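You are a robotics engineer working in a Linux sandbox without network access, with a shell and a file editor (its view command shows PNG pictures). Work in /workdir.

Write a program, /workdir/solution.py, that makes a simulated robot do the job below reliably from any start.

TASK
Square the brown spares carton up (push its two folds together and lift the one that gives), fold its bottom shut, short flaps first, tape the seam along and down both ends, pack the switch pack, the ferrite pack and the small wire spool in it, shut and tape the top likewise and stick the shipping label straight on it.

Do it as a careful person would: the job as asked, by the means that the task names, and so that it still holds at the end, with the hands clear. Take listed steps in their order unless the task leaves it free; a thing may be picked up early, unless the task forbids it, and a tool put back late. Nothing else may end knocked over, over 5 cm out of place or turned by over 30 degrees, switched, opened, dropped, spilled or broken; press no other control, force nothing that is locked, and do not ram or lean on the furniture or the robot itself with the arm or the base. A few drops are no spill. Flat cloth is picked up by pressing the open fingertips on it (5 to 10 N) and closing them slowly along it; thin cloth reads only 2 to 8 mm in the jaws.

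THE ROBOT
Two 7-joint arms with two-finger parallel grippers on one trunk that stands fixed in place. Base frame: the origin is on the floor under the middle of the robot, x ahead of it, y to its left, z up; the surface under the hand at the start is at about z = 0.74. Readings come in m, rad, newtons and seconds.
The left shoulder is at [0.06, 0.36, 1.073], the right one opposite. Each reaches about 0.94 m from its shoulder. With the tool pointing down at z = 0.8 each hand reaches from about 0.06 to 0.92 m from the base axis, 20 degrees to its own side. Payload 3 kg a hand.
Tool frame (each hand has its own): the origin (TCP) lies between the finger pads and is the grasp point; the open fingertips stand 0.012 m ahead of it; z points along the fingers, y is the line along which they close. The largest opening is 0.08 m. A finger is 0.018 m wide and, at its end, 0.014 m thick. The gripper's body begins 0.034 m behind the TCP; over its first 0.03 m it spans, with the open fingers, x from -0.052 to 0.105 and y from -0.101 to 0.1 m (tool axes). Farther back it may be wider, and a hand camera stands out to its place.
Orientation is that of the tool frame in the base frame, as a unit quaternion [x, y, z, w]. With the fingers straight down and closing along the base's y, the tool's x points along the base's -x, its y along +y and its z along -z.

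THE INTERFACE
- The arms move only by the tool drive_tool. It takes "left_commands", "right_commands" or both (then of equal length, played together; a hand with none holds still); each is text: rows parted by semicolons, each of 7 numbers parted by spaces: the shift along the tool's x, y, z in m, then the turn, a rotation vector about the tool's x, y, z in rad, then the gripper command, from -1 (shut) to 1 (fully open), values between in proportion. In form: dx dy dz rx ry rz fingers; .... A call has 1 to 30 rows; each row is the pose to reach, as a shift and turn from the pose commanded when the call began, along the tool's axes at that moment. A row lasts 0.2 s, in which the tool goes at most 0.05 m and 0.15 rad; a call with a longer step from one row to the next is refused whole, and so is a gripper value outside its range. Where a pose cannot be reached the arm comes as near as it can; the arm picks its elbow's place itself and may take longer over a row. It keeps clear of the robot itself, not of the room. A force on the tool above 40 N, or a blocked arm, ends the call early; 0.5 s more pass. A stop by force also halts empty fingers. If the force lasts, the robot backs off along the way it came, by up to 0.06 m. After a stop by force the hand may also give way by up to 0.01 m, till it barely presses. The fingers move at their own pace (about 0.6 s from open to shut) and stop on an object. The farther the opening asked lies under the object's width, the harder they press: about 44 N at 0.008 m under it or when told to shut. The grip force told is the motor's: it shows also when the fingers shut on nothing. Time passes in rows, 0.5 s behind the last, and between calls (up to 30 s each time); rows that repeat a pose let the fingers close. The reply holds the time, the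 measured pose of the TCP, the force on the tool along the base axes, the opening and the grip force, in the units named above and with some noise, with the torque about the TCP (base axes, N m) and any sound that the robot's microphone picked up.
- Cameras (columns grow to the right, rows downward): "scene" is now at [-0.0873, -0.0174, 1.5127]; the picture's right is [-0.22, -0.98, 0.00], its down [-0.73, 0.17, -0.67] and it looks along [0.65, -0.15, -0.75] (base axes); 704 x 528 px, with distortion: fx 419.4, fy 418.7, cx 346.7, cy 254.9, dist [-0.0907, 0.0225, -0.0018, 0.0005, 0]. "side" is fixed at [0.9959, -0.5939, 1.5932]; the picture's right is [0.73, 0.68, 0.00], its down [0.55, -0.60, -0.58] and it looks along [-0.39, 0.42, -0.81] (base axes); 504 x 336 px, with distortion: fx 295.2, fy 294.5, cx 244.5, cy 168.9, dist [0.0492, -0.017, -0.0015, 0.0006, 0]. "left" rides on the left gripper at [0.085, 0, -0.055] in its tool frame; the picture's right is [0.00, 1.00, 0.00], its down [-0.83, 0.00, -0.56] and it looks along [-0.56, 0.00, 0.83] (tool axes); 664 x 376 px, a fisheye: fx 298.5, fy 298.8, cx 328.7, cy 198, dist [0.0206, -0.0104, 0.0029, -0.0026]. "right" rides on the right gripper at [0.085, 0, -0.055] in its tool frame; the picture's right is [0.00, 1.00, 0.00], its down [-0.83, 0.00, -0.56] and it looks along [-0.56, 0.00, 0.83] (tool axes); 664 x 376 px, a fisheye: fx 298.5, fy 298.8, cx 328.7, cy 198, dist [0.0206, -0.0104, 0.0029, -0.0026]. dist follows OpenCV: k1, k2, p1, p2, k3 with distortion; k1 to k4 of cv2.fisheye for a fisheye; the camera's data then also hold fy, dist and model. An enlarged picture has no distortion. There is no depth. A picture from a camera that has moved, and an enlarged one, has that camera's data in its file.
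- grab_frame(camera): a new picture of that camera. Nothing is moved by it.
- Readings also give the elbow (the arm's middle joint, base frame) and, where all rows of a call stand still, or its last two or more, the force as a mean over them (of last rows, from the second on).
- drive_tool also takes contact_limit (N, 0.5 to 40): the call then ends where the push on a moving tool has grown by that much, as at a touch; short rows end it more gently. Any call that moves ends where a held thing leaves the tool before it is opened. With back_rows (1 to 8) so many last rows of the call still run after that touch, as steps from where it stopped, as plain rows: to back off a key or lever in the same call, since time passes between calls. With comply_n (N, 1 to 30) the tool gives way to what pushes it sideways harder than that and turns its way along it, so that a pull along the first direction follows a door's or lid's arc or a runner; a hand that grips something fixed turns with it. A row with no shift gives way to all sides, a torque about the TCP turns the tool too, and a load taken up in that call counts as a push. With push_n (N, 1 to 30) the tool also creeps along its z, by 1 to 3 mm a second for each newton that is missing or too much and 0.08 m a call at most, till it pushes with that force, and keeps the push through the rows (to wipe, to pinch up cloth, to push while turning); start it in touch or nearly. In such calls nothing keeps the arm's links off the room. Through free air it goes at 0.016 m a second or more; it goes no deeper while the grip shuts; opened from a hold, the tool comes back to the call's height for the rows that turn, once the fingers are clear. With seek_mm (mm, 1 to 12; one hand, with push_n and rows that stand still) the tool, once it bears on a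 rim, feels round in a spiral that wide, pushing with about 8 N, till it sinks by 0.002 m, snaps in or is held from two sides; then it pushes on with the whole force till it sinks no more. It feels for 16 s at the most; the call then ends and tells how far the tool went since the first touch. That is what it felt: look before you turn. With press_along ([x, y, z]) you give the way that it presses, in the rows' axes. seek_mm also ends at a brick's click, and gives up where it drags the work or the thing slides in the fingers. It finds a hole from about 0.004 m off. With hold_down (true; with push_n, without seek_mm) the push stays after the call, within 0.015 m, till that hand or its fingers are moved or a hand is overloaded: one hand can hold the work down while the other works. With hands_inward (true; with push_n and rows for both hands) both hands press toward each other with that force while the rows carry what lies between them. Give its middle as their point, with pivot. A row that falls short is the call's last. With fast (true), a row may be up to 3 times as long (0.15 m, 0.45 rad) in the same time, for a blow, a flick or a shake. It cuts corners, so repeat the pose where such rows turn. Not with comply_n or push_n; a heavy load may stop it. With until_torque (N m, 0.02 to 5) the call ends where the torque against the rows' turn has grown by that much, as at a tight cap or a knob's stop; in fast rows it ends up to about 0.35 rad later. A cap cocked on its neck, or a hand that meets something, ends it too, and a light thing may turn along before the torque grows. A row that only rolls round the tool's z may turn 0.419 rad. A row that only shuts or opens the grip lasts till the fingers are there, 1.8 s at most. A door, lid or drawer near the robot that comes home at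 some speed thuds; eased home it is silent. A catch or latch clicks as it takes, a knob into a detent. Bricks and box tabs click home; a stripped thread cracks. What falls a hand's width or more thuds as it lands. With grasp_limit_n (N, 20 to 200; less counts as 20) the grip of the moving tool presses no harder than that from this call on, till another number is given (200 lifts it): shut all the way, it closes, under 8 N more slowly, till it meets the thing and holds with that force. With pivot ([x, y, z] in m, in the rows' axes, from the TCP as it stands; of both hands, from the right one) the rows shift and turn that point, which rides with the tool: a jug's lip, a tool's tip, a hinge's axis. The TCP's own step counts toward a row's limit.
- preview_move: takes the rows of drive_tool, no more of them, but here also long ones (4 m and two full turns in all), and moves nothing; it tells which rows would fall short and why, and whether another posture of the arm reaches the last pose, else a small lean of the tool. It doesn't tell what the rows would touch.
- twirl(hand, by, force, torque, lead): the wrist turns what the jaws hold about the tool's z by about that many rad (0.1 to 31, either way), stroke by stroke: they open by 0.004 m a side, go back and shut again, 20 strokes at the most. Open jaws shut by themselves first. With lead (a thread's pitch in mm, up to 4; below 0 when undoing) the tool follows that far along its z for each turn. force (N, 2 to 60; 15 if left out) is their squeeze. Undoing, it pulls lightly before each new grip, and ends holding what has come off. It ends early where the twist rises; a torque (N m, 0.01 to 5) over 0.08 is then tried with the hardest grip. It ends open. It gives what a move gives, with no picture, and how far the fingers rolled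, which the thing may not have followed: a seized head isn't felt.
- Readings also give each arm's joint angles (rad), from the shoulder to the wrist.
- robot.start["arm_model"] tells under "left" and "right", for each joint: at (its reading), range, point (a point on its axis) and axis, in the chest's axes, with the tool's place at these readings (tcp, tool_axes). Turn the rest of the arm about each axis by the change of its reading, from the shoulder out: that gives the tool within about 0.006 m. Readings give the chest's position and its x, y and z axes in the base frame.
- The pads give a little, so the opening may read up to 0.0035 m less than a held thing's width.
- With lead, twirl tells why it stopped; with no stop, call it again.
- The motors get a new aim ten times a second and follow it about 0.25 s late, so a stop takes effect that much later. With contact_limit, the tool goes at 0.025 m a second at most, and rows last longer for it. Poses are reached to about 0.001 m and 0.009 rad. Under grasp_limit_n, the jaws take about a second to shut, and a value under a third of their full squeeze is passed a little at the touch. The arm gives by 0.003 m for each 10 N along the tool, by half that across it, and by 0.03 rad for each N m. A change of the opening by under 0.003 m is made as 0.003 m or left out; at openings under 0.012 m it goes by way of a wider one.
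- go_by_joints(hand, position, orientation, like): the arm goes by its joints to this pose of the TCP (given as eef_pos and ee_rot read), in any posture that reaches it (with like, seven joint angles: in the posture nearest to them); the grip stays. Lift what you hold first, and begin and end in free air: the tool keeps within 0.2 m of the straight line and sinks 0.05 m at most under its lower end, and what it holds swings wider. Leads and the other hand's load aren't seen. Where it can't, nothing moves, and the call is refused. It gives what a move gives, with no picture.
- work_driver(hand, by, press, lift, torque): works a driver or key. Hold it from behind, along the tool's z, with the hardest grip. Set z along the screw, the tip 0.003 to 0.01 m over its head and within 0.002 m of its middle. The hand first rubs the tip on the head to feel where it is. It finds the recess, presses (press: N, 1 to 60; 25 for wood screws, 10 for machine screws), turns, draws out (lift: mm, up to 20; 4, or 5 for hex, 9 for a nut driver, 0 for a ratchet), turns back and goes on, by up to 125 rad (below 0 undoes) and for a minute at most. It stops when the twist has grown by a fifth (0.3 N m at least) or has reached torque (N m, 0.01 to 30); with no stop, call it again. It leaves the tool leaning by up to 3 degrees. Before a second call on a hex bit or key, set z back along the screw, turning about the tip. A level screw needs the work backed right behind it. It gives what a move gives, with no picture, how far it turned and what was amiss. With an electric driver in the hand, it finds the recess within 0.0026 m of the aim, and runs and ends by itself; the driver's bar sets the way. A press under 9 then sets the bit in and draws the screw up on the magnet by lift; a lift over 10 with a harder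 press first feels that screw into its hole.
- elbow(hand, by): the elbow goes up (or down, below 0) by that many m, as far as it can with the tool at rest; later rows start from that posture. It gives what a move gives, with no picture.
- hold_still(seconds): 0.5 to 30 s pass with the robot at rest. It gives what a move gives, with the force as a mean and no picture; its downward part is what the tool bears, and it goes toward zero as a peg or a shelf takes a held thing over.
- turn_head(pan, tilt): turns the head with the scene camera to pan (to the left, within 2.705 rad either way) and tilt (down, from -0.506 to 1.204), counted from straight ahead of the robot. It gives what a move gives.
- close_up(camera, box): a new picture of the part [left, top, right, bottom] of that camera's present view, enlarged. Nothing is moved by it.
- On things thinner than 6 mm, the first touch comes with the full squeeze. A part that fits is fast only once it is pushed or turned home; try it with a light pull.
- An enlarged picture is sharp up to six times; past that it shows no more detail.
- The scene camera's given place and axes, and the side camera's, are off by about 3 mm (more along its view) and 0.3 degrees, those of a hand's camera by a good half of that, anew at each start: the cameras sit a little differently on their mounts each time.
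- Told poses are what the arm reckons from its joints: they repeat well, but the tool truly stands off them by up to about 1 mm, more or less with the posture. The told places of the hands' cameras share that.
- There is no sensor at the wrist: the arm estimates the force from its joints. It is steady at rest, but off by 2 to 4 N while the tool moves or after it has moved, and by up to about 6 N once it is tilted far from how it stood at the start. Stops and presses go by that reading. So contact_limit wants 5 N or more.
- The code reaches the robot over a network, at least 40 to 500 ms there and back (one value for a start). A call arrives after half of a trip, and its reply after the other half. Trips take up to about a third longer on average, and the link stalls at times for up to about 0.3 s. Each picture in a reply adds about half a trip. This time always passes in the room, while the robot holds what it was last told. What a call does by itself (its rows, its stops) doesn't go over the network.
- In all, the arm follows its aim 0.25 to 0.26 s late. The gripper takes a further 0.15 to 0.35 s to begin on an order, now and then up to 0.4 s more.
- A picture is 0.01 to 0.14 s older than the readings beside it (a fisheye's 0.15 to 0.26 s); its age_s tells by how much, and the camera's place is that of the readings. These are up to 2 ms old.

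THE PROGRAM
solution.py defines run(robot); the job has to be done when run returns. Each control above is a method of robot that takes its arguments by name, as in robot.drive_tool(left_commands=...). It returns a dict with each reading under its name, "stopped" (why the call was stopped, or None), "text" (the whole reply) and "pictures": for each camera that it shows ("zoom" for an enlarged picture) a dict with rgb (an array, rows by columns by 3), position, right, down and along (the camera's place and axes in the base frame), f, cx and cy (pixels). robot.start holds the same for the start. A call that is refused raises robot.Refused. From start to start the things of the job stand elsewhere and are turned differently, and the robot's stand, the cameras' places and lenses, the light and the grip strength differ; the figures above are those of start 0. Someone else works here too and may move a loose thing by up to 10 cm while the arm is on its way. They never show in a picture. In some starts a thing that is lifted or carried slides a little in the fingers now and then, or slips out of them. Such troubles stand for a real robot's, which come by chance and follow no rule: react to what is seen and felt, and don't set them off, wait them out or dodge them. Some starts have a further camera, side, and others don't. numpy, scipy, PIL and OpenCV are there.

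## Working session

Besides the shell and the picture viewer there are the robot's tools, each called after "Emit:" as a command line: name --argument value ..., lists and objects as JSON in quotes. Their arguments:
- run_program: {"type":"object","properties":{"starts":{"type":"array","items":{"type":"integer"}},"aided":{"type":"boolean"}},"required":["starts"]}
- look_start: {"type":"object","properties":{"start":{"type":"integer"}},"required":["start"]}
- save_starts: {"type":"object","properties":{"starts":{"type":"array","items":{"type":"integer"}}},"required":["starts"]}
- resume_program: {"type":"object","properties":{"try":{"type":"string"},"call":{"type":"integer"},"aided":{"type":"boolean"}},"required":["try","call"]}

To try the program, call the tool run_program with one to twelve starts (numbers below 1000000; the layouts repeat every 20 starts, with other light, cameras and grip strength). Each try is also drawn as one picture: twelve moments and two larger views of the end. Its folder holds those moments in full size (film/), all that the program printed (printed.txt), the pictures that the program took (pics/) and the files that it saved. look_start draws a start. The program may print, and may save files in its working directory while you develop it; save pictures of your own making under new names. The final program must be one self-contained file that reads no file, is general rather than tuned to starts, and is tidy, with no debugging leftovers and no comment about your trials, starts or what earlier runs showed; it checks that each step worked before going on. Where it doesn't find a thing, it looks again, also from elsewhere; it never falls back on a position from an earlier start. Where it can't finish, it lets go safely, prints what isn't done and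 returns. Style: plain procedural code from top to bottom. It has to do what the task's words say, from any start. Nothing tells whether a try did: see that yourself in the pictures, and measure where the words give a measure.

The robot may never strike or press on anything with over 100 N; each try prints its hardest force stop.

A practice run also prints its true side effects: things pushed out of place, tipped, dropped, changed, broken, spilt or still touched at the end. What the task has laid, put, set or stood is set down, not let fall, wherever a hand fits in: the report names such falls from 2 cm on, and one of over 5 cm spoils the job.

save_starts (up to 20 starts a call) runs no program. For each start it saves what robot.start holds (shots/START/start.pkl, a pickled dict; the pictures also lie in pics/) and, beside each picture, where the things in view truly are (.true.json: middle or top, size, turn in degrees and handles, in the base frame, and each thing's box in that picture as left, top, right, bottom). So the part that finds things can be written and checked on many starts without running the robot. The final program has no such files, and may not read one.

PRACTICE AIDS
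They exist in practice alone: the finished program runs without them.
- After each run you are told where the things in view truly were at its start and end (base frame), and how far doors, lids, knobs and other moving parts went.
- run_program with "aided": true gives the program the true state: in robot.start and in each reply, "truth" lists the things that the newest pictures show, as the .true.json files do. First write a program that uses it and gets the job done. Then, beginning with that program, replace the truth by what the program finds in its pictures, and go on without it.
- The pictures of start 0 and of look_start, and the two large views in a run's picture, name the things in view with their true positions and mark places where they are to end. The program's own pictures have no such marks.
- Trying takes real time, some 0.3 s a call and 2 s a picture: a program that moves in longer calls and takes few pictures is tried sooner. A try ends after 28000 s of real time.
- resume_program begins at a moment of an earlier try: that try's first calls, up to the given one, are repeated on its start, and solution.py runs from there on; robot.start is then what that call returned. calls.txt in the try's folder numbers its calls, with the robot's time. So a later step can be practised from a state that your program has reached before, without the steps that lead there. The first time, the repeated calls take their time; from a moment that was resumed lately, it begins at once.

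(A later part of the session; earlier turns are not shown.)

Emit:
run_program --starts '[229,240,241,243,246,247,249,250,253,255,256,258]' --aided false

```text
start 229: the program ran to its end; ended at 926 s after 436 calls; force stops 0; side effects: none; picture: runs/110_start229/film.png
truly, at the start (base frame, m): brown spares carton middle [0.581, -0.181, 0.742], turned -95.0 degrees; switch pack middle [0.463, 0.105, 0.757], turned -64.0 degrees; brown spares carton inside top [0.542, -0.177, 0.818], turned -95.0 degrees; ferrite pack middle [0.576, 0.118, 0.756], turned -87.0 degrees; small wire spool middle [0.498, 0.235, 0.756], turned 98.0 degrees; shipping label middle [0.664, 0.177, 0.815], turned -84.0 degrees; label feeder middle [0.697, 0.181, 0.777], turned -84.0 degrees; brown spares carton left wall middle [0.584, -0.146, 0.748], turned to 2.0 degrees (shut 90.0, open 0.0); brown spares carton left bottom flap middle [0.505, -0.139, 0.748], turned to 0.0 degrees (shut 90.0, open 0.0); brown spares carton left top flap middle [0.664, -0.154, 0.748], turned to 0.0 degrees (shut 90.0, open 0.0); brown spares carton front bottom flap middle [0.497, -0.173, 0.742], turned to 0.0 degrees (shut 90.0, open 0.0); brown spares carton front top flap middle [0.664, -0.189, 0.742], turned to 0.0 degrees (shut 90.0, open 0.0); brown spares carton back wall middle [0.567, -0.33, 0.751], turned to 178.0 degrees (shut 90.0, open 0.0); brown spares carton back bottom flap middle [0.484, -0.322, 0.751], turned to 0.0 degrees (shut 90.0, open 0.0); brown spares carton back top flap middle [0.65, -0.338, 0.751], turned to 0.0 degrees (shut 90.0, open 0.0); brown spares carton right wall middle [0.564, -0.365, 0.744], turned to 2.0 degrees (shut 90.0, open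 0.0)
truly, at the end (base frame, m): brown spares carton middle [0.564, -0.317, 0.787], turned -159.0 degrees; switch pack middle [0.584, -0.228, 0.764], turned 21.0 degrees; brown spares carton inside top [0.536, -0.245, 0.748], turned -159.0 degrees; ferrite pack middle [0.485, -0.259, 0.763], turned -159.0 degrees; small wire spool middle [0.584, -0.228, 0.797], turned -122.0 degrees; shipping label middle [0.519, -0.213, 0.835], turned -69.0 degrees
truly, parts that move: brown spares carton left wall turns from 90 (shut) to 0 (open) degrees: 2 at the start, 2 to 135 on the way, 87.9 at the end; brown spares carton left bottom flap turns from 90 (shut) to 0 (open) degrees: 0 at the start, 0 to 90 on the way, 89.7 at the end; brown spares carton left top flap turns from 90 (shut) to 0 (open) degrees: 0 at the start, -2 to 93.4 on the way, 89.9 at the end; brown spares carton front bottom flap turns from 90 (shut) to 0 (open) degrees: 0 at the start, -103.9 to 90.3 on the way, 90 at the end; brown spares carton front top flap turns from 90 (shut) to 0 (open) degrees: 0 at the start, -105.5 to 90.3 on the way, 90.2 at the end; brown spares carton back wall turns from 90 (shut) to 0 (open) degrees: 178 at the start, 45 to 178 on the way, 92.1 at the end; brown spares carton back bottom flap turns from 90 (shut) to 0 (open) degrees: 0 at the start, -102.4 to 90.3 on the way, 90 at the end; brown spares carton back top flap turns from 90 (shut) to 0 (open) degrees: 0 at the start, -104.6 to 90.3 on the way, 90.2 at the end
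Trouble: a move ended early (stopped in row 3 (left hand): the held thing left the tool; the commanded pose is now the measured one).

start 240: the program ran to its end; ended at 828 s after 409 calls; force stops 0; side effects: none; picture: runs/110_start240/film.png
truly, at the start (base frame, m): brown spares carton middle [0.625, -0.313, 0.742], turned -85.0 degrees; switch pack middle [0.493, -0.01, 0.757], turned -102.0 degrees; brown spares carton inside top [0.585, -0.317, 0.818], turned -85.0 degrees; ferrite pack middle [0.602, -0.034, 0.756], turned -157.0 degrees; small wire spool middle [0.588, 0.104, 0.756], turned 76.0 degrees; shipping label middle [0.716, 0.101, 0.815], turned -89.0 degrees; brown spares carton front bottom flap middle [0.541, -0.321, 0.742], turned to 0.0 degrees (shut 90.0, open 0.0); brown spares carton left bottom flap middle [0.542, -0.285, 0.748], turned to 0.0 degrees (shut 90.0, open 0.0); brown spares carton left wall middle [0.622, -0.278, 0.748], turned to 2.0 degrees (shut 90.0, open 0.0); brown spares carton back bottom flap middle [0.554, -0.47, 0.751], turned to 0.0 degrees (shut 90.0, open 0.0); brown spares carton back wall middle [0.637, -0.463, 0.751], turned to 178.0 degrees (shut 90.0, open 0.0); brown spares carton right bottom flap middle [0.561, -0.505, 0.744], turned to -0.0 degrees (shut 90.0, open 0.0); brown spares carton left top flap middle [0.702, -0.272, 0.748], turned to 0.0 degrees (shut 90.0, open 0.0); brown spares carton front top flap middle [0.708, -0.306, 0.742], turned to 0.0 degrees (shut 90.0, open 0.0); label feeder middle [0.749, 0.102, 0.777], turned -89.0 degrees; brown spares carton back top flap middle [0.721, -0.456, 0.751], turned to 0.0 degrees (shut 90.0, open 0.0)
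truly, at the end (base frame, m): brown spares carton middle [0.583, -0.343, 0.787], turned -176.0 degrees; switch pack middle [0.626, -0.258, 0.764], turned -176.0 degrees; brown spares carton inside top [0.577, -0.266, 0.748], turned -176.0 degrees; ferrite pack middle [0.518, -0.275, 0.763], turned -168.0 degrees; small wire spool middle [0.629, -0.261, 0.797], turned -40.0 degrees; shipping label middle [0.576, -0.234, 0.835], turned -84.0 degrees
truly, parts that move: brown spares carton front bottom flap turns from 90 (shut) to 0 (open) degrees: 0 at the start, -103 to 90.3 on the way, 90 at the end; brown spares carton left bottom flap turns from 90 (shut) to 0 (open) degrees: 0 at the start, 0 to 90 on the way, 89.7 at the end; brown spares carton left wall turns from 90 (shut) to 0 (open) degrees: 2 at the start, 2 to 135 on the way, 87.5 at the end; brown spares carton back bottom flap turns from 90 (shut) to 0 (open) degrees: 0 at the start, -101.4 to 90.3 on the way, 90 at the end; brown spares carton back wall turns from 90 (shut) to 0 (open) degrees: 178 at the start, 45 to 178 on the way, 92.5 at the end; brown spares carton right bottom flap turns from 90 (shut) to 0 (open) degrees: -0 at the start, -0 to 90 on the way, 89.7 at the end; brown spares carton left top flap turns from 90 (shut) to 0 (open) degrees: 0 at the start, -2.2 to 93.5 on the way, 89.9 at the end; brown spares carton front top flap turns from 90 (shut) to 0 (open) degrees: 0 at the start, -104.2 to 90.3 on the way, 90.2 at the end

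start 241: the program ran to its end; ended at 902 s after 420 calls; force stops 0; side effects: none; picture: runs/110_start241/film.png
truly, at the start (base frame, m): brown spares carton middle [0.511, -0.291, 0.742], turned -93.0 degrees; switch pack middle [0.402, -0.052, 0.757], turned 120.0 degrees; brown spares carton inside top [0.472, -0.289, 0.818], turned -93.0 degrees; ferrite pack middle [0.552, -0.056, 0.756], turned 134.0 degrees; small wire spool middle [0.427, 0.105, 0.756], turned 120.0 degrees; shipping label middle [0.595, 0.088, 0.815], turned -87.0 degrees; label feeder middle [0.628, 0.09, 0.777], turned -87.0 degrees; brown spares carton back wall middle [0.503, -0.441, 0.751], turned to 178.0 degrees (shut 90.0, open 0.0); brown spares carton back bottom flap middle [0.419, -0.436, 0.751], turned to 0.0 degrees (shut 90.0, open 0.0); brown spares carton left wall middle [0.513, -0.256, 0.748], turned to 2.0 degrees (shut 90.0, open 0.0); brown spares carton back top flap middle [0.587, -0.445, 0.751], turned to 0.0 degrees (shut 90.0, open 0.0); brown spares carton right wall middle [0.501, -0.476, 0.744], turned to 2.0 degrees (shut 90.0, open 0.0); brown spares carton front bottom flap middle [0.427, -0.286, 0.742], turned to 0.0 degrees (shut 90.0, open 0.0); brown spares carton left bottom flap middle [0.433, -0.251, 0.748], turned to 0.0 degrees (shut 90.0, open 0.0); brown spares carton right bottom flap middle [0.421, -0.471, 0.744], turned to -0.0 degrees (shut 90.0, open 0.0); brown spares carton front top flap middle [0.595, -0.295, 0.742], turned to 0.0 degrees (shut 90.0, open 0.0)
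truly, at the end (base frame, m): brown spares carton middle [0.56, -0.347, 0.787], turned -159.0 degrees; switch pack middle [0.58, -0.258, 0.764], turned 21.0 degrees; brown spares carton inside top [0.533, -0.275, 0.748], turned -159.0 degrees; ferrite pack middle [0.479, -0.288, 0.763], turned 19.0 degrees; small wire spool middle [0.58, -0.258, 0.797], turned -39.0 degrees; shipping label middle [0.519, -0.243, 0.835], turned -69.0 degrees; red tape gun middle [0.535, -0.621, 0.769], turned 8.0 degrees; brown spares carton right top flap middle [0.461, -0.301, 0.829], turned to 89.9 degrees (shut 90.0, open 0.0)
truly, parts that move: brown spares carton back wall turns from 90 (shut) to 0 (open) degrees: 178 at the start, 45 to 178 on the way, 91.9 at the end; brown spares carton back bottom flap turns from 90 (shut) to 0 (open) degrees: 0 at the start, -102.8 to 90.3 on the way, 90 at the end; brown spares carton left wall turns from 90 (shut) to 0 (open) degrees: 2 at the start, 2 to 135 on the way, 88.1 at the end; brown spares carton back top flap turns from 90 (shut) to 0 (open) degrees: 0 at the start, -104.5 to 90.3 on the way, 90.2 at the end; brown spares carton right wall turns from 90 (shut) to 0 (open) degrees: 2 at the start, 2 to 135 on the way, 88.1 at the end; brown spares carton front bottom flap turns from 90 (shut) to 0 (open) degrees: 0 at the start, -103.7 to 90.3 on the way, 90 at the end; brown spares carton left bottom flap turns from 90 (shut) to 0 (open) degrees: 0 at the start, 0 to 90 on the way, 89.7 at the end; brown spares carton right bottom flap turns from 90 (shut) to 0 (open) degrees: -0 at the start, -0 to 90 on the way, 89.7 at the end

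start 243: the program ran to its end; ended at 950 s after 428 calls; force stops 0; side effects: none; picture: runs/110_start243/film.png
truly, at the start (base frame, m): brown spares carton middle [0.474, -0.203, 0.742], turned -86.0 degrees; switch pack middle [0.352, -0.005, 0.757], turned -147.0 degrees; brown spares carton inside top [0.434, -0.206, 0.818], turned -86.0 degrees; ferrite pack middle [0.478, 0.002, 0.756], turned 39.0 degrees; small wire spool middle [0.45, 0.143, 0.756], turned 59.0 degrees; shipping label middle [0.589, 0.163, 0.815], turned -83.0 degrees; label feeder middle [0.622, 0.166, 0.777], turned -83.0 degrees; brown spares carton back wall middle [0.485, -0.353, 0.751], turned to 178.0 degrees (shut 90.0, open 0.0); brown spares carton back top flap middle [0.569, -0.347, 0.751], turned to 0.0 degrees (shut 90.0, open 0.0); brown spares carton front top flap middle [0.558, -0.197, 0.742], turned to 0.0 degrees (shut 90.0, open 0.0); brown spares carton left top flap middle [0.551, -0.163, 0.748], turned to 0.0 degrees (shut 90.0, open 0.0); brown spares carton left wall middle [0.471, -0.168, 0.748], turned to 2.0 degrees (shut 90.0, open 0.0); brown spares carton right wall middle [0.488, -0.388, 0.744], turned to 2.0 degrees (shut 90.0, open 0.0); brown spares carton back bottom flap middle [0.401, -0.359, 0.751], turned to 0.0 degrees (shut 90.0, open 0.0); brown spares carton front bottom flap middle [0.39, -0.21, 0.742], turned to 0.0 degrees (shut 90.0, open 0.0); brown spares carton left bottom flap middle [0.392, -0.174, 0.748], turned to 0.0 degrees (shut 90.0, open 0.0)
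truly, at the end (base frame, m): brown spares carton middle [0.533, -0.323, 0.787], turned -154.0 degrees; switch pack middle [0.545, -0.232, 0.764], turned 25.0 degrees; brown spares carton inside top [0.5, -0.254, 0.748], turned -154.0 degrees; ferrite pack middle [0.449, -0.276, 0.763], turned 25.0 degrees; small wire spool middle [0.545, -0.231, 0.797], turned -155.0 degrees; shipping label middle [0.487, -0.22, 0.835], turned -64.0 degrees; red tape gun middle [0.483, -0.596, 0.769], turned -14.0 degrees
truly, parts that move: brown spares carton back wall turns from 90 (shut) to 0 (open) degrees: 178 at the start, 45 to 178 on the way, 92.5 at the end; brown spares carton back top flap turns from 90 (shut) to 0 (open) degrees: 0 at the start, -103.5 to 90.3 on the way, 90.2 at the end; brown spares carton front top flap turns from 90 (shut) to 0 (open) degrees: 0 at the start, -106.3 to 90.3 on the way, 90.2 at the end; brown spares carton left top flap turns from 90 (shut) to 0 (open) degrees: 0 at the start, -2 to 93 on the way, 89.9 at the end; brown spares carton left wall turns from 90 (shut) to 0 (open) degrees: 2 at the start, 2 to 135 on the way, 87.5 at the end; brown spares carton right wall turns from 90 (shut) to 0 (open) degrees: 2 at the start, 2 to 135 on the way, 87.5 at the end; brown spares carton back bottom flap turns from 90 (shut) to 0 (open) degrees: 0 at the start, -101.4 to 90.3 on the way, 90 at the end; brown spares carton front bottom flap turns from 90 (shut) to 0 (open) degrees: 0 at the start, -104.7 to 90.3 on the way, 90 at the end
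Trouble: a move ended early (stopped in row 4 (left hand): the held thing left the tool; the commanded pose is now the measured one).

start 246: the program ran to its end; ended at 781 s after 392 calls; force stops 0; side effects: none; picture: runs/110_start246/film.png
truly, at the start (base frame, m): brown spares carton middle [0.616, -0.208, 0.742], turned -78.0 degrees; switch pack middle [0.524, 0.015, 0.757], turned -35.0 degrees; brown spares carton inside top [0.578, -0.216, 0.818], turned -78.0 degrees; ferrite pack middle [0.645, 0.092, 0.756], turned 85.0 degrees; small wire spool middle [0.561, 0.18, 0.756], turned 86.0 degrees; shipping label middle [0.742, 0.15, 0.815], turned -90.0 degrees; label feeder middle [0.775, 0.15, 0.777], turned -90.0 degrees; brown spares carton back wall middle [0.647, -0.355, 0.751], turned to 178.0 degrees (shut 90.0, open 0.0); brown spares carton back bottom flap middle [0.565, -0.372, 0.751], turned to 0.0 degrees (shut 90.0, open 0.0); brown spares carton right wall middle [0.654, -0.39, 0.744], turned to 2.0 degrees (shut 90.0, open 0.0); brown spares carton right bottom flap middle [0.576, -0.406, 0.744], turned to -0.0 degrees (shut 90.0, open 0.0); brown spares carton back top flap middle [0.729, -0.338, 0.751], turned to 0.0 degrees (shut 90.0, open 0.0); brown spares carton front bottom flap middle [0.534, -0.225, 0.742], turned to 0.0 degrees (shut 90.0, open 0.0); brown spares carton left wall middle [0.609, -0.174, 0.748], turned to 2.0 degrees (shut 90.0, open 0.0); brown spares carton right top flap middle [0.732, -0.373, 0.744], turned to -0.0 degrees (shut 90.0, open 0.0); brown spares carton left bottom flap middle [0.531, -0.19, 0.748], turned to 0.0 degrees (shut 90.0, open 0.0)
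truly, at the end (base frame, m): brown spares carton middle [0.592, -0.34, 0.787], turned -169.0 degrees; switch pack middle [0.623, -0.256, 0.764], turned -169.0 degrees; brown spares carton inside top [0.578, -0.265, 0.748], turned -169.0 degrees; ferrite pack middle [0.522, -0.27, 0.763], turned 11.0 degrees; small wire spool middle [0.623, -0.256, 0.797], turned -23.0 degrees; shipping label middle [0.564, -0.232, 0.835], turned -79.0 degrees
truly, parts that move: brown spares carton back wall turns from 90 (shut) to 0 (open) degrees: 178 at the start, 45 to 178 on the way, 92.5 at the end; brown spares carton back bottom flap turns from 90 (shut) to 0 (open) degrees: 0 at the start, -102.8 to 90.3 on the way, 90 at the end; brown spares carton right wall turns from 90 (shut) to 0 (open) degrees: 2 at the start, 2 to 135 on the way, 87.5 at the end; brown spares carton right bottom flap turns from 90 (shut) to 0 (open) degrees: -0 at the start, -0 to 90 on the way, 89.7 at the end; brown spares carton back top flap turns from 90 (shut) to 0 (open) degrees: 0 at the start, -104.1 to 90.3 on the way, 90.2 at the end; brown spares carton front bottom flap turns from 90 (shut) to 0 (open) degrees: 0 at the start, -103.4 to 90.3 on the way, 90 at the end; brown spares carton left wall turns from 90 (shut) to 0 (open) degrees: 2 at the start, 2 to 135 on the way, 87.5 at the end; brown spares carton right top flap turns from 90 (shut) to 0 (open) degrees: -0 at the start, -0 to 93.5 on the way, 89.9 at the end

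start 247: the program ran to its end; ended at 894 s after 404 calls; force stops 0; side effects: none; picture: runs/110_start247/film.png
truly, at the start (base frame, m): brown spares carton middle [0.522, -0.044, 0.742], turned -83.0 degrees; switch pack middle [0.458, 0.153, 0.757], turned -65.0 degrees; brown spares carton inside top [0.483, -0.048, 0.818], turned -83.0 degrees; ferrite pack middle [0.569, 0.226, 0.756], turned -77.0 degrees; small wire spool middle [0.489, 0.334, 0.756], turned 84.0 degrees; shipping label middle [0.682, 0.271, 0.815], turned -68.0 degrees; brown spares carton back top flap middle [0.623, -0.183, 0.751], turned to 0.0 degrees (shut 90.0, open 0.0); brown spares carton back wall middle [0.54, -0.193, 0.751], turned to 178.0 degrees (shut 90.0, open 0.0); brown spares carton front top flap middle [0.606, -0.034, 0.742], turned to 0.0 degrees (shut 90.0, open 0.0); brown spares carton left top flap middle [0.598, 0.0, 0.748], turned to 0.0 degrees (shut 90.0, open 0.0); brown spares carton left wall middle [0.518, -0.009, 0.748], turned to 2.0 degrees (shut 90.0, open 0.0); brown spares carton back bottom flap middle [0.456, -0.202, 0.751], turned to 0.0 degrees (shut 90.0, open 0.0); brown spares carton front bottom flap middle [0.439, -0.053, 0.742], turned to 0.0 degrees (shut 90.0, open 0.0); red tape gun middle [0.58, -0.38, 0.769], turned -2.0 degrees; brown spares carton left bottom flap middle [0.439, -0.018, 0.748], turned to 0.0 degrees (shut 90.0, open 0.0); carton leaflet middle [0.934, -0.03, 0.873], turned -93.0 degrees
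truly, at the end (base frame, m): brown spares carton middle [0.58, -0.185, 0.787], turned -154.0 degrees; switch pack middle [0.591, -0.098, 0.764], turned 26.0 degrees; brown spares carton inside top [0.546, -0.116, 0.748], turned -154.0 degrees; ferrite pack middle [0.499, -0.134, 0.763], turned -151.0 degrees; small wire spool middle [0.59, -0.097, 0.797], turned 109.0 degrees; shipping label middle [0.526, -0.084, 0.835], turned -64.0 degrees
truly, parts that move: brown spares carton back top flap turns from 90 (shut) to 0 (open) degrees: 0 at the start, -104.9 to 90.3 on the way, 90.2 at the end; brown spares carton back wall turns from 90 (shut) to 0 (open) degrees: 178 at the start, 45 to 178 on the way, 91.7 at the end; brown spares carton front top flap turns from 90 (shut) to 0 (open) degrees: 0 at the start, -105.9 to 90.3 on the way, 90.2 at the end; brown spares carton left top flap turns from 90 (shut) to 0 (open) degrees: 0 at the start, -1.5 to 90.6 on the way, 89.8 at the end; brown spares carton left wall turns from 90 (shut) to 0 (open) degrees: 2 at the start, 2 to 135 on the way, 88.3 at the end; brown spares carton back bottom flap turns from 90 (shut) to 0 (open) degrees: 0 at the start, -102.6 to 90.3 on the way, 90 at the end; brown spares carton front bottom flap turns from 90 (shut) to 0 (open) degrees: 0 at the start, -103.5 to 90.3 on the way, 90 at the end; brown spares carton left bottom flap turns from 90 (shut) to 0 (open) degrees: 0 at the start, 0 to 90 on the way, 89.7 at the end

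start 249: the program ran to its end; ended at 942 s after 432 calls; force stops 1, the hardest at 56 N; side effects: none; picture: runs/110_start249/film.png
truly, at the start (base frame, m): brown spares carton middle [0.581, -0.181, 0.742], turned -95.0 degrees; switch pack middle [0.464, 0.105, 0.757], turned -64.0 degrees; brown spares carton inside top [0.541, -0.178, 0.818], turned -95.0 degrees; ferrite pack middle [0.576, 0.117, 0.756], turned -87.0 degrees; small wire spool middle [0.499, 0.235, 0.756], turned 98.0 degrees; shipping label middle [0.664, 0.177, 0.815], turned -84.0 degrees; brown spares carton left bottom flap middle [0.505, -0.139, 0.748], turned to 0.0 degrees (shut 90.0, open 0.0); brown spares carton front bottom flap middle [0.497, -0.173, 0.742], turned to 0.0 degrees (shut 90.0, open 0.0); brown spares carton left wall middle [0.584, -0.146, 0.748], turned to 2.0 degrees (shut 90.0, open 0.0); label feeder middle [0.697, 0.18, 0.777], turned -84.0 degrees; brown spares carton back bottom flap middle [0.483, -0.323, 0.751], turned to 0.0 degrees (shut 90.0, open 0.0); brown spares carton left top flap middle [0.664, -0.154, 0.748], turned to 0.0 degrees (shut 90.0, open 0.0); brown spares carton front top flap middle [0.664, -0.189, 0.742], turned to 0.0 degrees (shut 90.0, open 0.0); brown spares carton back wall middle [0.567, -0.331, 0.751], turned to 178.0 degrees (shut 90.0, open 0.0); brown spares carton right bottom flap middle [0.484, -0.358, 0.744], turned to -0.0 degrees (shut 90.0, open 0.0); brown spares carton back top flap middle [0.65, -0.338, 0.751], turned to 0.0 degrees (shut 90.0, open 0.0)
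truly, at the end (base frame, m): brown spares carton middle [0.563, -0.261, 0.787], turned -159.0 degrees; switch pack middle [0.584, -0.17, 0.764], turned 21.0 degrees; brown spares carton inside top [0.536, -0.19, 0.748], turned -159.0 degrees; ferrite pack middle [0.479, -0.204, 0.763], turned -158.0 degrees; small wire spool middle [0.585, -0.169, 0.797], turned 178.0 degrees; shipping label middle [0.519, -0.158, 0.835], turned -69.0 degrees; red tape gun middle [0.593, -0.51, 0.769], turned -1.0 degrees
truly, parts that move: brown spares carton left bottom flap turns from 90 (shut) to 0 (open) degrees: 0 at the start, -0.1 to 90.9 on the way, 89.7 at the end; brown spares carton front bottom flap turns from 90 (shut) to 0 (open) degrees: 0 at the start, -103.6 to 90.3 on the way, 90 at the end; brown spares carton left wall turns from 90 (shut) to 0 (open) degrees: 2 at the start, 2 to 135 on the way, 88.9 at the end; brown spares carton back bottom flap turns from 90 (shut) to 0 (open) degrees: 0 at the start, -102.5 to 90.3 on the way, 90 at the end; brown spares carton left top flap turns from 90 (shut) to 0 (open) degrees: 0 at the start, -2 to 93.5 on the way, 89.8 at the end; brown spares carton front top flap turns from 90 (shut) to 0 (open) degrees: 0 at the start, -106.3 to 90.3 on the way, 90.1 at the end; brown spares carton back wall turns from 90 (shut) to 0 (open) degrees: 178 at the start, 45 to 178 on the way, 91.1 at the end; brown spares carton right bottom flap turns from 90 (shut) to 0 (open) degrees: -0 at the start, -0 to 91.5 on the way, 89.7 at the end
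Trouble: a move ended early (stopped in row 3 (left hand): the held thing left the tool; the commanded pose is now the measured one).

start 250: the program ran to its end; ended at 796 s after 388 calls; force stops 0; side effects: none; picture: runs/110_start250/film.png
truly, at the start (base frame, m): brown spares carton middle [0.666, -0.152, 0.742], turned -95.0 degrees; switch pack middle [0.546, 0.003, 0.757], turned 57.0 degrees; brown spares carton inside top [0.627, -0.149, 0.818], turned -95.0 degrees; ferrite pack middle [0.648, 0.058, 0.756], turned -79.0 degrees; small wire spool middle [0.649, 0.177, 0.756], turned 84.0 degrees; shipping label middle [0.776, 0.142, 0.815], turned -114.0 degrees; brown spares carton back bottom flap middle [0.569, -0.294, 0.751], turned to 0.0 degrees (shut 90.0, open 0.0); brown spares carton back wall middle [0.653, -0.301, 0.751], turned to 178.0 degrees (shut 90.0, open 0.0); brown spares carton front bottom flap middle [0.583, -0.144, 0.742], turned to 0.0 degrees (shut 90.0, open 0.0); brown spares carton back top flap middle [0.736, -0.309, 0.751], turned to 0.0 degrees (shut 90.0, open 0.0); brown spares carton left bottom flap middle [0.59, -0.11, 0.748], turned to 0.0 degrees (shut 90.0, open 0.0); brown spares carton left wall middle [0.67, -0.117, 0.748], turned to 2.0 degrees (shut 90.0, open 0.0); brown spares carton front top flap middle [0.75, -0.16, 0.742], turned to 0.0 degrees (shut 90.0, open 0.0); brown spares carton left top flap middle [0.749, -0.125, 0.748], turned to 0.0 degrees (shut 90.0, open 0.0); label feeder middle [0.806, 0.128, 0.777], turned -114.0 degrees; red tape gun middle [0.75, -0.581, 0.769], turned -3.0 degrees
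truly, at the end (base frame, m): brown spares carton middle [0.635, -0.301, 0.787], turned -173.0 degrees; switch pack middle [0.677, -0.221, 0.764], turned 6.0 degrees; brown spares carton inside top [0.626, -0.225, 0.748], turned -173.0 degrees; ferrite pack middle [0.573, -0.228, 0.763], turned -174.0 degrees; small wire spool middle [0.676, -0.22, 0.797], turned 15.0 degrees; shipping label middle [0.623, -0.189, 0.835], turned -82.0 degrees
truly, parts that move: brown spares carton back bottom flap turns from 90 (shut) to 0 (open) degrees: 0 at the start, -102.1 to 90.3 on the way, 90 at the end; brown spares carton back wall turns from 90 (shut) to 0 (open) degrees: 178 at the start, 45 to 178 on the way, 91.7 at the end; brown spares carton front bottom flap turns from 90 (shut) to 0 (open) degrees: 0 at the start, -103.1 to 90.3 on the way, 90 at the end; brown spares carton back top flap turns from 90 (shut) to 0 (open) degrees: 0 at the start, -104.3 to 90.3 on the way, 90.2 at the end; brown spares carton left bottom flap turns from 90 (shut) to 0 (open) degrees: 0 at the start, 0 to 90 on the way, 89.7 at the end; brown spares carton left wall turns from 90 (shut) to 0 (open) degrees: 2 at the start, 2 to 135 on the way, 88.3 at the end; brown spares carton front top flap turns from 90 (shut) to 0 (open) degrees: 0 at the start, -104.1 to 90.3 on the way, 90.2 at the end; brown spares carton left top flap turns from 90 (shut) to 0 (open) degrees: 0 at the start, -1.6 to 90.7 on the way, 89.9 at the end

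start 253: the program ran to its end; ended at 899 s after 431 calls; force stops 0; side effects: none; picture: runs/110_start253/film.png
truly, at the start (base frame, m): brown spares carton middle [0.628, -0.036, 0.742], turned -95.0 degrees; switch pack middle [0.533, 0.183, 0.757], turned -74.0 degrees; brown spares carton inside top [0.589, -0.033, 0.818], turned -95.0 degrees; ferrite pack middle [0.643, 0.172, 0.756], turned 21.0 degrees; small wire spool middle [0.529, 0.293, 0.756], turned 83.0 degrees; shipping label middle [0.741, 0.252, 0.815], turned -84.0 degrees; brown spares carton back wall middle [0.615, -0.185, 0.751], turned to 178.0 degrees (shut 90.0, open 0.0); brown spares carton back bottom flap middle [0.532, -0.178, 0.751], turned to 0.0 degrees (shut 90.0, open 0.0); brown spares carton back top flap middle [0.699, -0.193, 0.751], turned to 0.0 degrees (shut 90.0, open 0.0); brown spares carton front bottom flap middle [0.545, -0.029, 0.742], turned to 0.0 degrees (shut 90.0, open 0.0); brown spares carton front top flap middle [0.712, -0.044, 0.742], turned to 0.0 degrees (shut 90.0, open 0.0); brown spares carton left wall middle [0.632, -0.001, 0.748], turned to 2.0 degrees (shut 90.0, open 0.0); brown spares carton left bottom flap middle [0.552, 0.006, 0.748], turned to 0.0 degrees (shut 90.0, open 0.0); brown spares carton left top flap middle [0.711, -0.008, 0.748], turned to 0.0 degrees (shut 90.0, open 0.0); red tape gun middle [0.633, -0.455, 0.769], turned -6.0 degrees; label feeder middle [0.774, 0.255, 0.777], turned -84.0 degrees
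truly, at the end (base frame, m): brown spares carton middle [0.628, -0.177, 0.787], turned -165.0 degrees; switch pack middle [0.657, -0.092, 0.764], turned 15.0 degrees; brown spares carton inside top [0.608, -0.102, 0.748], turned -165.0 degrees; ferrite pack middle [0.554, -0.118, 0.763], turned 14.0 degrees; small wire spool middle [0.657, -0.092, 0.797], turned -139.0 degrees; shipping label middle [0.601, -0.065, 0.835], turned -76.0 degrees
truly, parts that move: brown spares carton back wall turns from 90 (shut) to 0 (open) degrees: 178 at the start, 45 to 178 on the way, 92 at the end; brown spares carton back bottom flap turns from 90 (shut) to 0 (open) degrees: 0 at the start, -105.9 to 90.3 on the way, 90 at the end; brown spares carton back top flap turns from 90 (shut) to 0 (open) degrees: 0 at the start, -103.6 to 90.3 on the way, 90.2 at the end; brown spares carton front bottom flap turns from 90 (shut) to 0 (open) degrees: 0 at the start, -103.4 to 90.3 on the way, 90 at the end; brown spares carton front top flap turns from 90 (shut) to 0 (open) degrees: 0 at the start, -106.2 to 90.3 on the way, 90.2 at the end; brown spares carton left wall turns from 90 (shut) to 0 (open) degrees: 2 at the start, 2 to 135 on the way, 88 at the end; brown spares carton left bottom flap turns from 90 (shut) to 0 (open) degrees: 0 at the start, 0 to 90 on the way, 89.7 at the end; brown spares carton left top flap turns from 90 (shut) to 0 (open) degrees: 0 at the start, -2 to 90.5 on the way, 89.9 at the end
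Trouble: a move ended early (stopped in row 4 (left hand): the held thing left the tool; the commanded pose is now the measured one).
Trouble: a move ended early (stopped in row 5 (left hand): the held thing left the tool; the commanded pose is now the measured one).

start 255: the program ran to its end; ended at 800 s after 396 calls; force stops 0; side effects: none; picture: runs/110_start255/film.png
truly, at the start (base frame, m): brown spares carton middle [0.619, -0.082, 0.742], turned -97.0 degrees; switch pack middle [0.512, 0.146, 0.757], turned -112.0 degrees; brown spares carton inside top [0.58, -0.077, 0.818], turned -97.0 degrees; ferrite pack middle [0.606, 0.154, 0.756], turned -89.0 degrees; small wire spool middle [0.538, 0.303, 0.756], turned 113.0 degrees; shipping label middle [0.7, 0.285, 0.815], turned -88.0 degrees; brown spares carton back wall middle [0.601, -0.231, 0.751], turned to 178.0 degrees (shut 90.0, open 0.0); brown spares carton back bottom flap middle [0.518, -0.221, 0.751], turned to 0.0 degrees (shut 90.0, open 0.0); brown spares carton left wall middle [0.623, -0.047, 0.748], turned to 2.0 degrees (shut 90.0, open 0.0); brown spares carton front bottom flap middle [0.536, -0.072, 0.742], turned to 0.0 degrees (shut 90.0, open 0.0); brown spares carton back top flap middle [0.684, -0.241, 0.751], turned to 0.0 degrees (shut 90.0, open 0.0); brown spares carton right wall middle [0.597, -0.266, 0.744], turned to 2.0 degrees (shut 90.0, open 0.0); brown spares carton left bottom flap middle [0.544, -0.038, 0.748], turned to 0.0 degrees (shut 90.0, open 0.0); brown spares carton right bottom flap middle [0.517, -0.256, 0.744], turned to -0.0 degrees (shut 90.0, open 0.0); brown spares carton front top flap middle [0.702, -0.092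, 0.742], turned to 0.0 degrees (shut 90.0, open 0.0); brown spares carton left top flap middle [0.702, -0.057, 0.748], turned to 0.0 degrees (shut 90.0, open 0.0)
truly, at the end (base frame, m): brown spares carton middle [0.613, -0.225, 0.787], turned -166.0 degrees; switch pack middle [0.642, -0.14, 0.764], turned 14.0 degrees; brown spares carton inside top [0.594, -0.15, 0.748], turned -166.0 degrees; ferrite pack middle [0.544, -0.165, 0.763], turned -166.0 degrees; small wire spool middle [0.64, -0.14, 0.797], turned -68.0 degrees; shipping label middle [0.582, -0.116, 0.835], turned -75.0 degrees
truly, parts that move: brown spares carton back wall turns from 90 (shut) to 0 (open) degrees: 178 at the start, 45 to 178 on the way, 92.1 at the end; brown spares carton back bottom flap turns from 90 (shut) to 0 (open) degrees: 0 at the start, -103.2 to 90.3 on the way, 90 at the end; brown spares carton left wall turns from 90 (shut) to 0 (open) degrees: 2 at the start, 2 to 135 on the way, 87.9 at the end; brown spares carton front bottom flap turns from 90 (shut) to 0 (open) degrees: 0 at the start, -103.3 to 90.3 on the way, 90 at the end; brown spares carton back top flap turns from 90 (shut) to 0 (open) degrees: 0 at the start, -104.7 to 90.3 on the way, 90.2 at the end; brown spares carton right wall turns from 90 (shut) to 0 (open) degrees: 2 at the start, 2 to 135 on the way, 87.9 at the end; brown spares carton left bottom flap turns from 90 (shut) to 0 (open) degrees: 0 at the start, 0 to 90 on the way, 89.7 at the end; brown spares carton right bottom flap turns from 90 (shut) to 0 (open) degrees: -0 at the start, -0 to 90 on the way, 89.7 at the end

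start 256: the program ran to its end; ended at 1044 s after 461 calls; force stops 0; side effects: none; picture: runs/110_start256/film.png
truly, at the start (base frame, m): brown spares carton middle [0.479, -0.062, 0.742], turned -93.0 degrees; switch pack middle [0.417, 0.214, 0.757], turned -89.0 degrees; brown spares carton inside top [0.44, -0.06, 0.818], turned -93.0 degrees; ferrite pack middle [0.513, 0.177, 0.756], turned -108.0 degrees; small wire spool middle [0.454, 0.323, 0.756], turned 88.0 degrees; shipping label middle [0.605, 0.289, 0.815], turned -95.0 degrees; brown spares carton back top flap middle [0.555, -0.216, 0.751], turned to 0.0 degrees (shut 90.0, open 0.0); brown spares carton front top flap middle [0.563, -0.066, 0.742], turned to 0.0 degrees (shut 90.0, open 0.0); brown spares carton left top flap middle [0.561, -0.031, 0.748], turned to 0.0 degrees (shut 90.0, open 0.0); brown spares carton back wall middle [0.472, -0.211, 0.751], turned to 178.0 degrees (shut 90.0, open 0.0); brown spares carton right top flap middle [0.55, -0.251, 0.744], turned to -0.0 degrees (shut 90.0, open 0.0); brown spares carton left wall middle [0.481, -0.027, 0.748], turned to 2.0 degrees (shut 90.0, open 0.0); brown spares carton right wall middle [0.47, -0.247, 0.744], turned to 2.0 degrees (shut 90.0, open 0.0); brown spares carton back bottom flap middle [0.388, -0.207, 0.751], turned to 0.0 degrees (shut 90.0, open 0.0); brown spares carton front bottom flap middle [0.396, -0.057, 0.742], turned to 0.0 degrees (shut 90.0, open 0.0); brown spares carton left bottom flap middle [0.401, -0.022, 0.748], turned to 0.0 degrees (shut 90.0, open 0.0)
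truly, at the end (base frame, m): brown spares carton middle [0.538, -0.186, 0.787], turned -151.0 degrees; switch pack middle [0.547, -0.096, 0.764], turned 29.0 degrees; brown spares carton inside top [0.5, -0.119, 0.748], turned -151.0 degrees; ferrite pack middle [0.457, -0.144, 0.763], turned -151.0 degrees; small wire spool middle [0.547, -0.095, 0.797], turned 177.0 degrees; shipping label middle [0.483, -0.086, 0.835], turned -61.0 degrees; red tape gun middle [0.546, -0.447, 0.769], turned 16.0 degrees
truly, parts that move: brown spares carton back top flap turns from 90 (shut) to 0 (open) degrees: 0 at the start, -105 to 90.3 on the way, 90.2 at the end; brown spares carton front top flap turns from 90 (shut) to 0 (open) degrees: 0 at the start, -105.8 to 90.3 on the way, 90.1 at the end; brown spares carton left top flap turns from 90 (shut) to 0 (open) degrees: 0 at the start, -1.7 to 91.1 on the way, 89.8 at the end; brown spares carton back wall turns from 90 (shut) to 0 (open) degrees: 178 at the start, 45 to 178 on the way, 90.3 at the end; brown spares carton right top flap turns from 90 (shut) to 0 (open) degrees: -0 at the start, -0 to 91 on the way, 89.8 at the end; brown spares carton left wall turns from 90 (shut) to 0 (open) degrees: 2 at the start, 2 to 135 on the way, 89.7 at the end; brown spares carton right wall turns from 90 (shut) to 0 (open) degrees: 2 at the start, 2 to 135 on the way, 89.7 at the end; brown spares carton back bottom flap turns from 90 (shut) to 0 (open) degrees: 0 at the start, -102.8 to 90.3 on the way, 90 at the end
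Trouble: the long flaps are not held shut.
Trouble: a move ended early (stopped in row 4 (left hand): the held thing left the tool; the commanded pose is now the measured one).

start 258: the program ran to its end; ended at 1172 s after 474 calls; force stops 0; side effects: none; picture: runs/110_start258/film.png
truly, at the start (base frame, m): brown spares carton middle [0.586, -0.245, 0.742], turned -105.0 degrees; switch pack middle [0.503, 0.005, 0.757], turned 58.0 degrees; brown spares carton inside top [0.548, -0.234, 0.818], turned -105.0 degrees; ferrite pack middle [0.626, 0.011, 0.756], turned 49.0 degrees; small wire spool middle [0.578, 0.107, 0.756], turned 95.0 degrees; shipping label middle [0.742, 0.1, 0.815], turned -90.0 degrees; brown spares carton back wall middle [0.548, -0.389, 0.751], turned to 178.0 degrees (shut 90.0, open 0.0); brown spares carton back bottom flap middle [0.467, -0.368, 0.751], turned to 0.0 degrees (shut 90.0, open 0.0); brown spares carton back top flap middle [0.629, -0.411, 0.751], turned to 0.0 degrees (shut 90.0, open 0.0); label feeder middle [0.775, 0.1, 0.777], turned -90.0 degrees; brown spares carton left wall middle [0.595, -0.211, 0.748], turned to 2.0 degrees (shut 90.0, open 0.0); brown spares carton right wall middle [0.539, -0.424, 0.744], turned to 2.0 degrees (shut 90.0, open 0.0); brown spares carton front bottom flap middle [0.505, -0.223, 0.742], turned to 0.0 degrees (shut 90.0, open 0.0); brown spares carton front top flap middle [0.667, -0.266, 0.742], turned to 0.0 degrees (shut 90.0, open 0.0); brown spares carton left bottom flap middle [0.518, -0.19, 0.748], turned to 0.0 degrees (shut 90.0, open 0.0); brown spares carton right bottom flap middle [0.462, -0.403, 0.744], turned to -0.0 degrees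 (shut 90.0, open 0.0)
truly, at the end (base frame, m): brown spares carton middle [0.571, -0.334, 0.787], turned -162.0 degrees; switch pack middle [0.594, -0.247, 0.764], turned 18.0 degrees; brown spares carton inside top [0.547, -0.261, 0.748], turned -162.0 degrees; ferrite pack middle [0.497, -0.28, 0.763], turned 18.0 degrees; small wire spool middle [0.593, -0.246, 0.797], turned -8.0 degrees; shipping label middle [0.533, -0.226, 0.835], turned -72.0 degrees
truly, parts that move: brown spares carton back wall turns from 90 (shut) to 0 (open) degrees: 178 at the start, 45 to 178 on the way, 92.5 at the end; brown spares carton back bottom flap turns from 90 (shut) to 0 (open) degrees: 0 at the start, -102.1 to 90.3 on the way, 90 at the end; brown spares carton back top flap turns from 90 (shut) to 0 (open) degrees: 0 at the start, -104.1 to 90.3 on the way, 90.2 at the end; brown spares carton left wall turns from 90 (shut) to 0 (open) degrees: 2 at the start, 2 to 135 on the way, 87.5 at the end; brown spares carton right wall turns from 90 (shut) to 0 (open) degrees: 2 at the start, 2 to 135 on the way, 87.5 at the end; brown spares carton front bottom flap turns from 90 (shut) to 0 (open) degrees: 0 at the start, -103.4 to 90.3 on the way, 90 at the end; brown spares carton front top flap turns from 90 (shut) to 0 (open) degrees: 0 at the start, -106.1 to 90.3 on the way, 90.2 at the end; brown spares carton left bottom flap turns from 90 (shut) to 0 (open) degrees: 0 at the start, 0 to 90.9 on the way, 89.7 at the end
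Trouble: a move ended early (stopped in row 5 (right hand): the held thing left the tool; the commanded pose is now the measured one).
```

```bash
cd /workdir; python3 dev/verify.py v1.png 110_229 110_240 110_241 110_243 && python3 dev/verify.py v2.png 110_246 110_247 110_249 110_250 && python3 dev/verify.py v3.png 110_253 110_255 110_256 110_258; for s in 229 243 249 253 256 258; do for c in $(awk '$4=="hold_still"{print $1}' runs/110_start$s/calls.txt | head -n -1); do echo -n "$s: "; awk -v c=$c '$1+0==$1 && $1>=c-10 && $1<=c {printf "%s:%s(%.1f) ", $1,substr($4,1,2),$2-p} {p=$2}' runs/110_start$s/calls.txt; echo; done; done; head -5 runs/110_start249/calls.txt
```

```text
229: 219:gr(0.2) 220:gr(0.3) 221:gr(0.3) 222:dr(1.5) 223:gr(0.2) 224:dr(1.6) 225:dr(4.3) 226:dr(1.8) 227:dr(1.5) 228:dr(1.4) 229:ho(1.7) 
243: 216:go(2.9) 217:dr(3.4) 218:gr(0.2) 219:gr(0.4) 220:dr(1.6) 221:gr(0.2) 222:dr(1.7) 223:dr(4.3) 224:dr(3.0) 225:dr(1.5) 226:ho(1.8) 
249: 194:dr(2.4) 195:gr(0.2) 196:gr(0.4) 197:dr(1.7) 198:gr(0.2) 199:dr(1.6) 200:dr(4.3) 201:dr(2.0) 202:dr(1.5) 203:dr(1.3) 204:ho(1.7) 
253: 205:gr(0.2) 206:gr(0.3) 207:gr(0.3) 208:dr(1.6) 209:gr(0.2) 210:dr(1.6) 211:dr(4.3) 212:dr(2.3) 213:dr(1.5) 214:dr(2.0) 215:ho(1.7) 
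253: 232:gr(0.2) 233:gr(0.4) 234:gr(0.3) 235:dr(1.6) 236:gr(0.2) 237:dr(1.6) 238:dr(4.3) 239:dr(2.3) 240:dr(1.5) 241:dr(2.0) 242:ho(1.7) 
256: 86:dr(3.0) 87:dr(6.8) 88:dr(2.4) 89:dr(2.3) 90:dr(4.0) 91:dr(2.4) 92:dr(1.8) 93:dr(2.2) 94:gr(0.3) 95:gr(0.4) 96:ho(3.0) 
256: 219:dr(2.7) 220:gr(0.3) 221:gr(0.4) 222:dr(1.9) 223:gr(0.3) 224:dr(1.7) 225:dr(4.4) 226:dr(2.0) 227:dr(1.6) 228:dr(1.6) 229:ho(1.7) 
258: 300:go(5.2) 301:dr(3.4) 302:gr(0.3) 303:dr(2.3) 304:gr(0.4) 305:dr(2.3) 306:dr(6.3) 307:dr(2.2) 308:dr(1.9) 309:dr(1.8) 310:ho(2.0) 
1 0.1 s grab_frame
2 0.5 s grab_frame
3 6.1 s drive_tool
4 6.3 s grab_frame
5 6.6 s grab_frame
```

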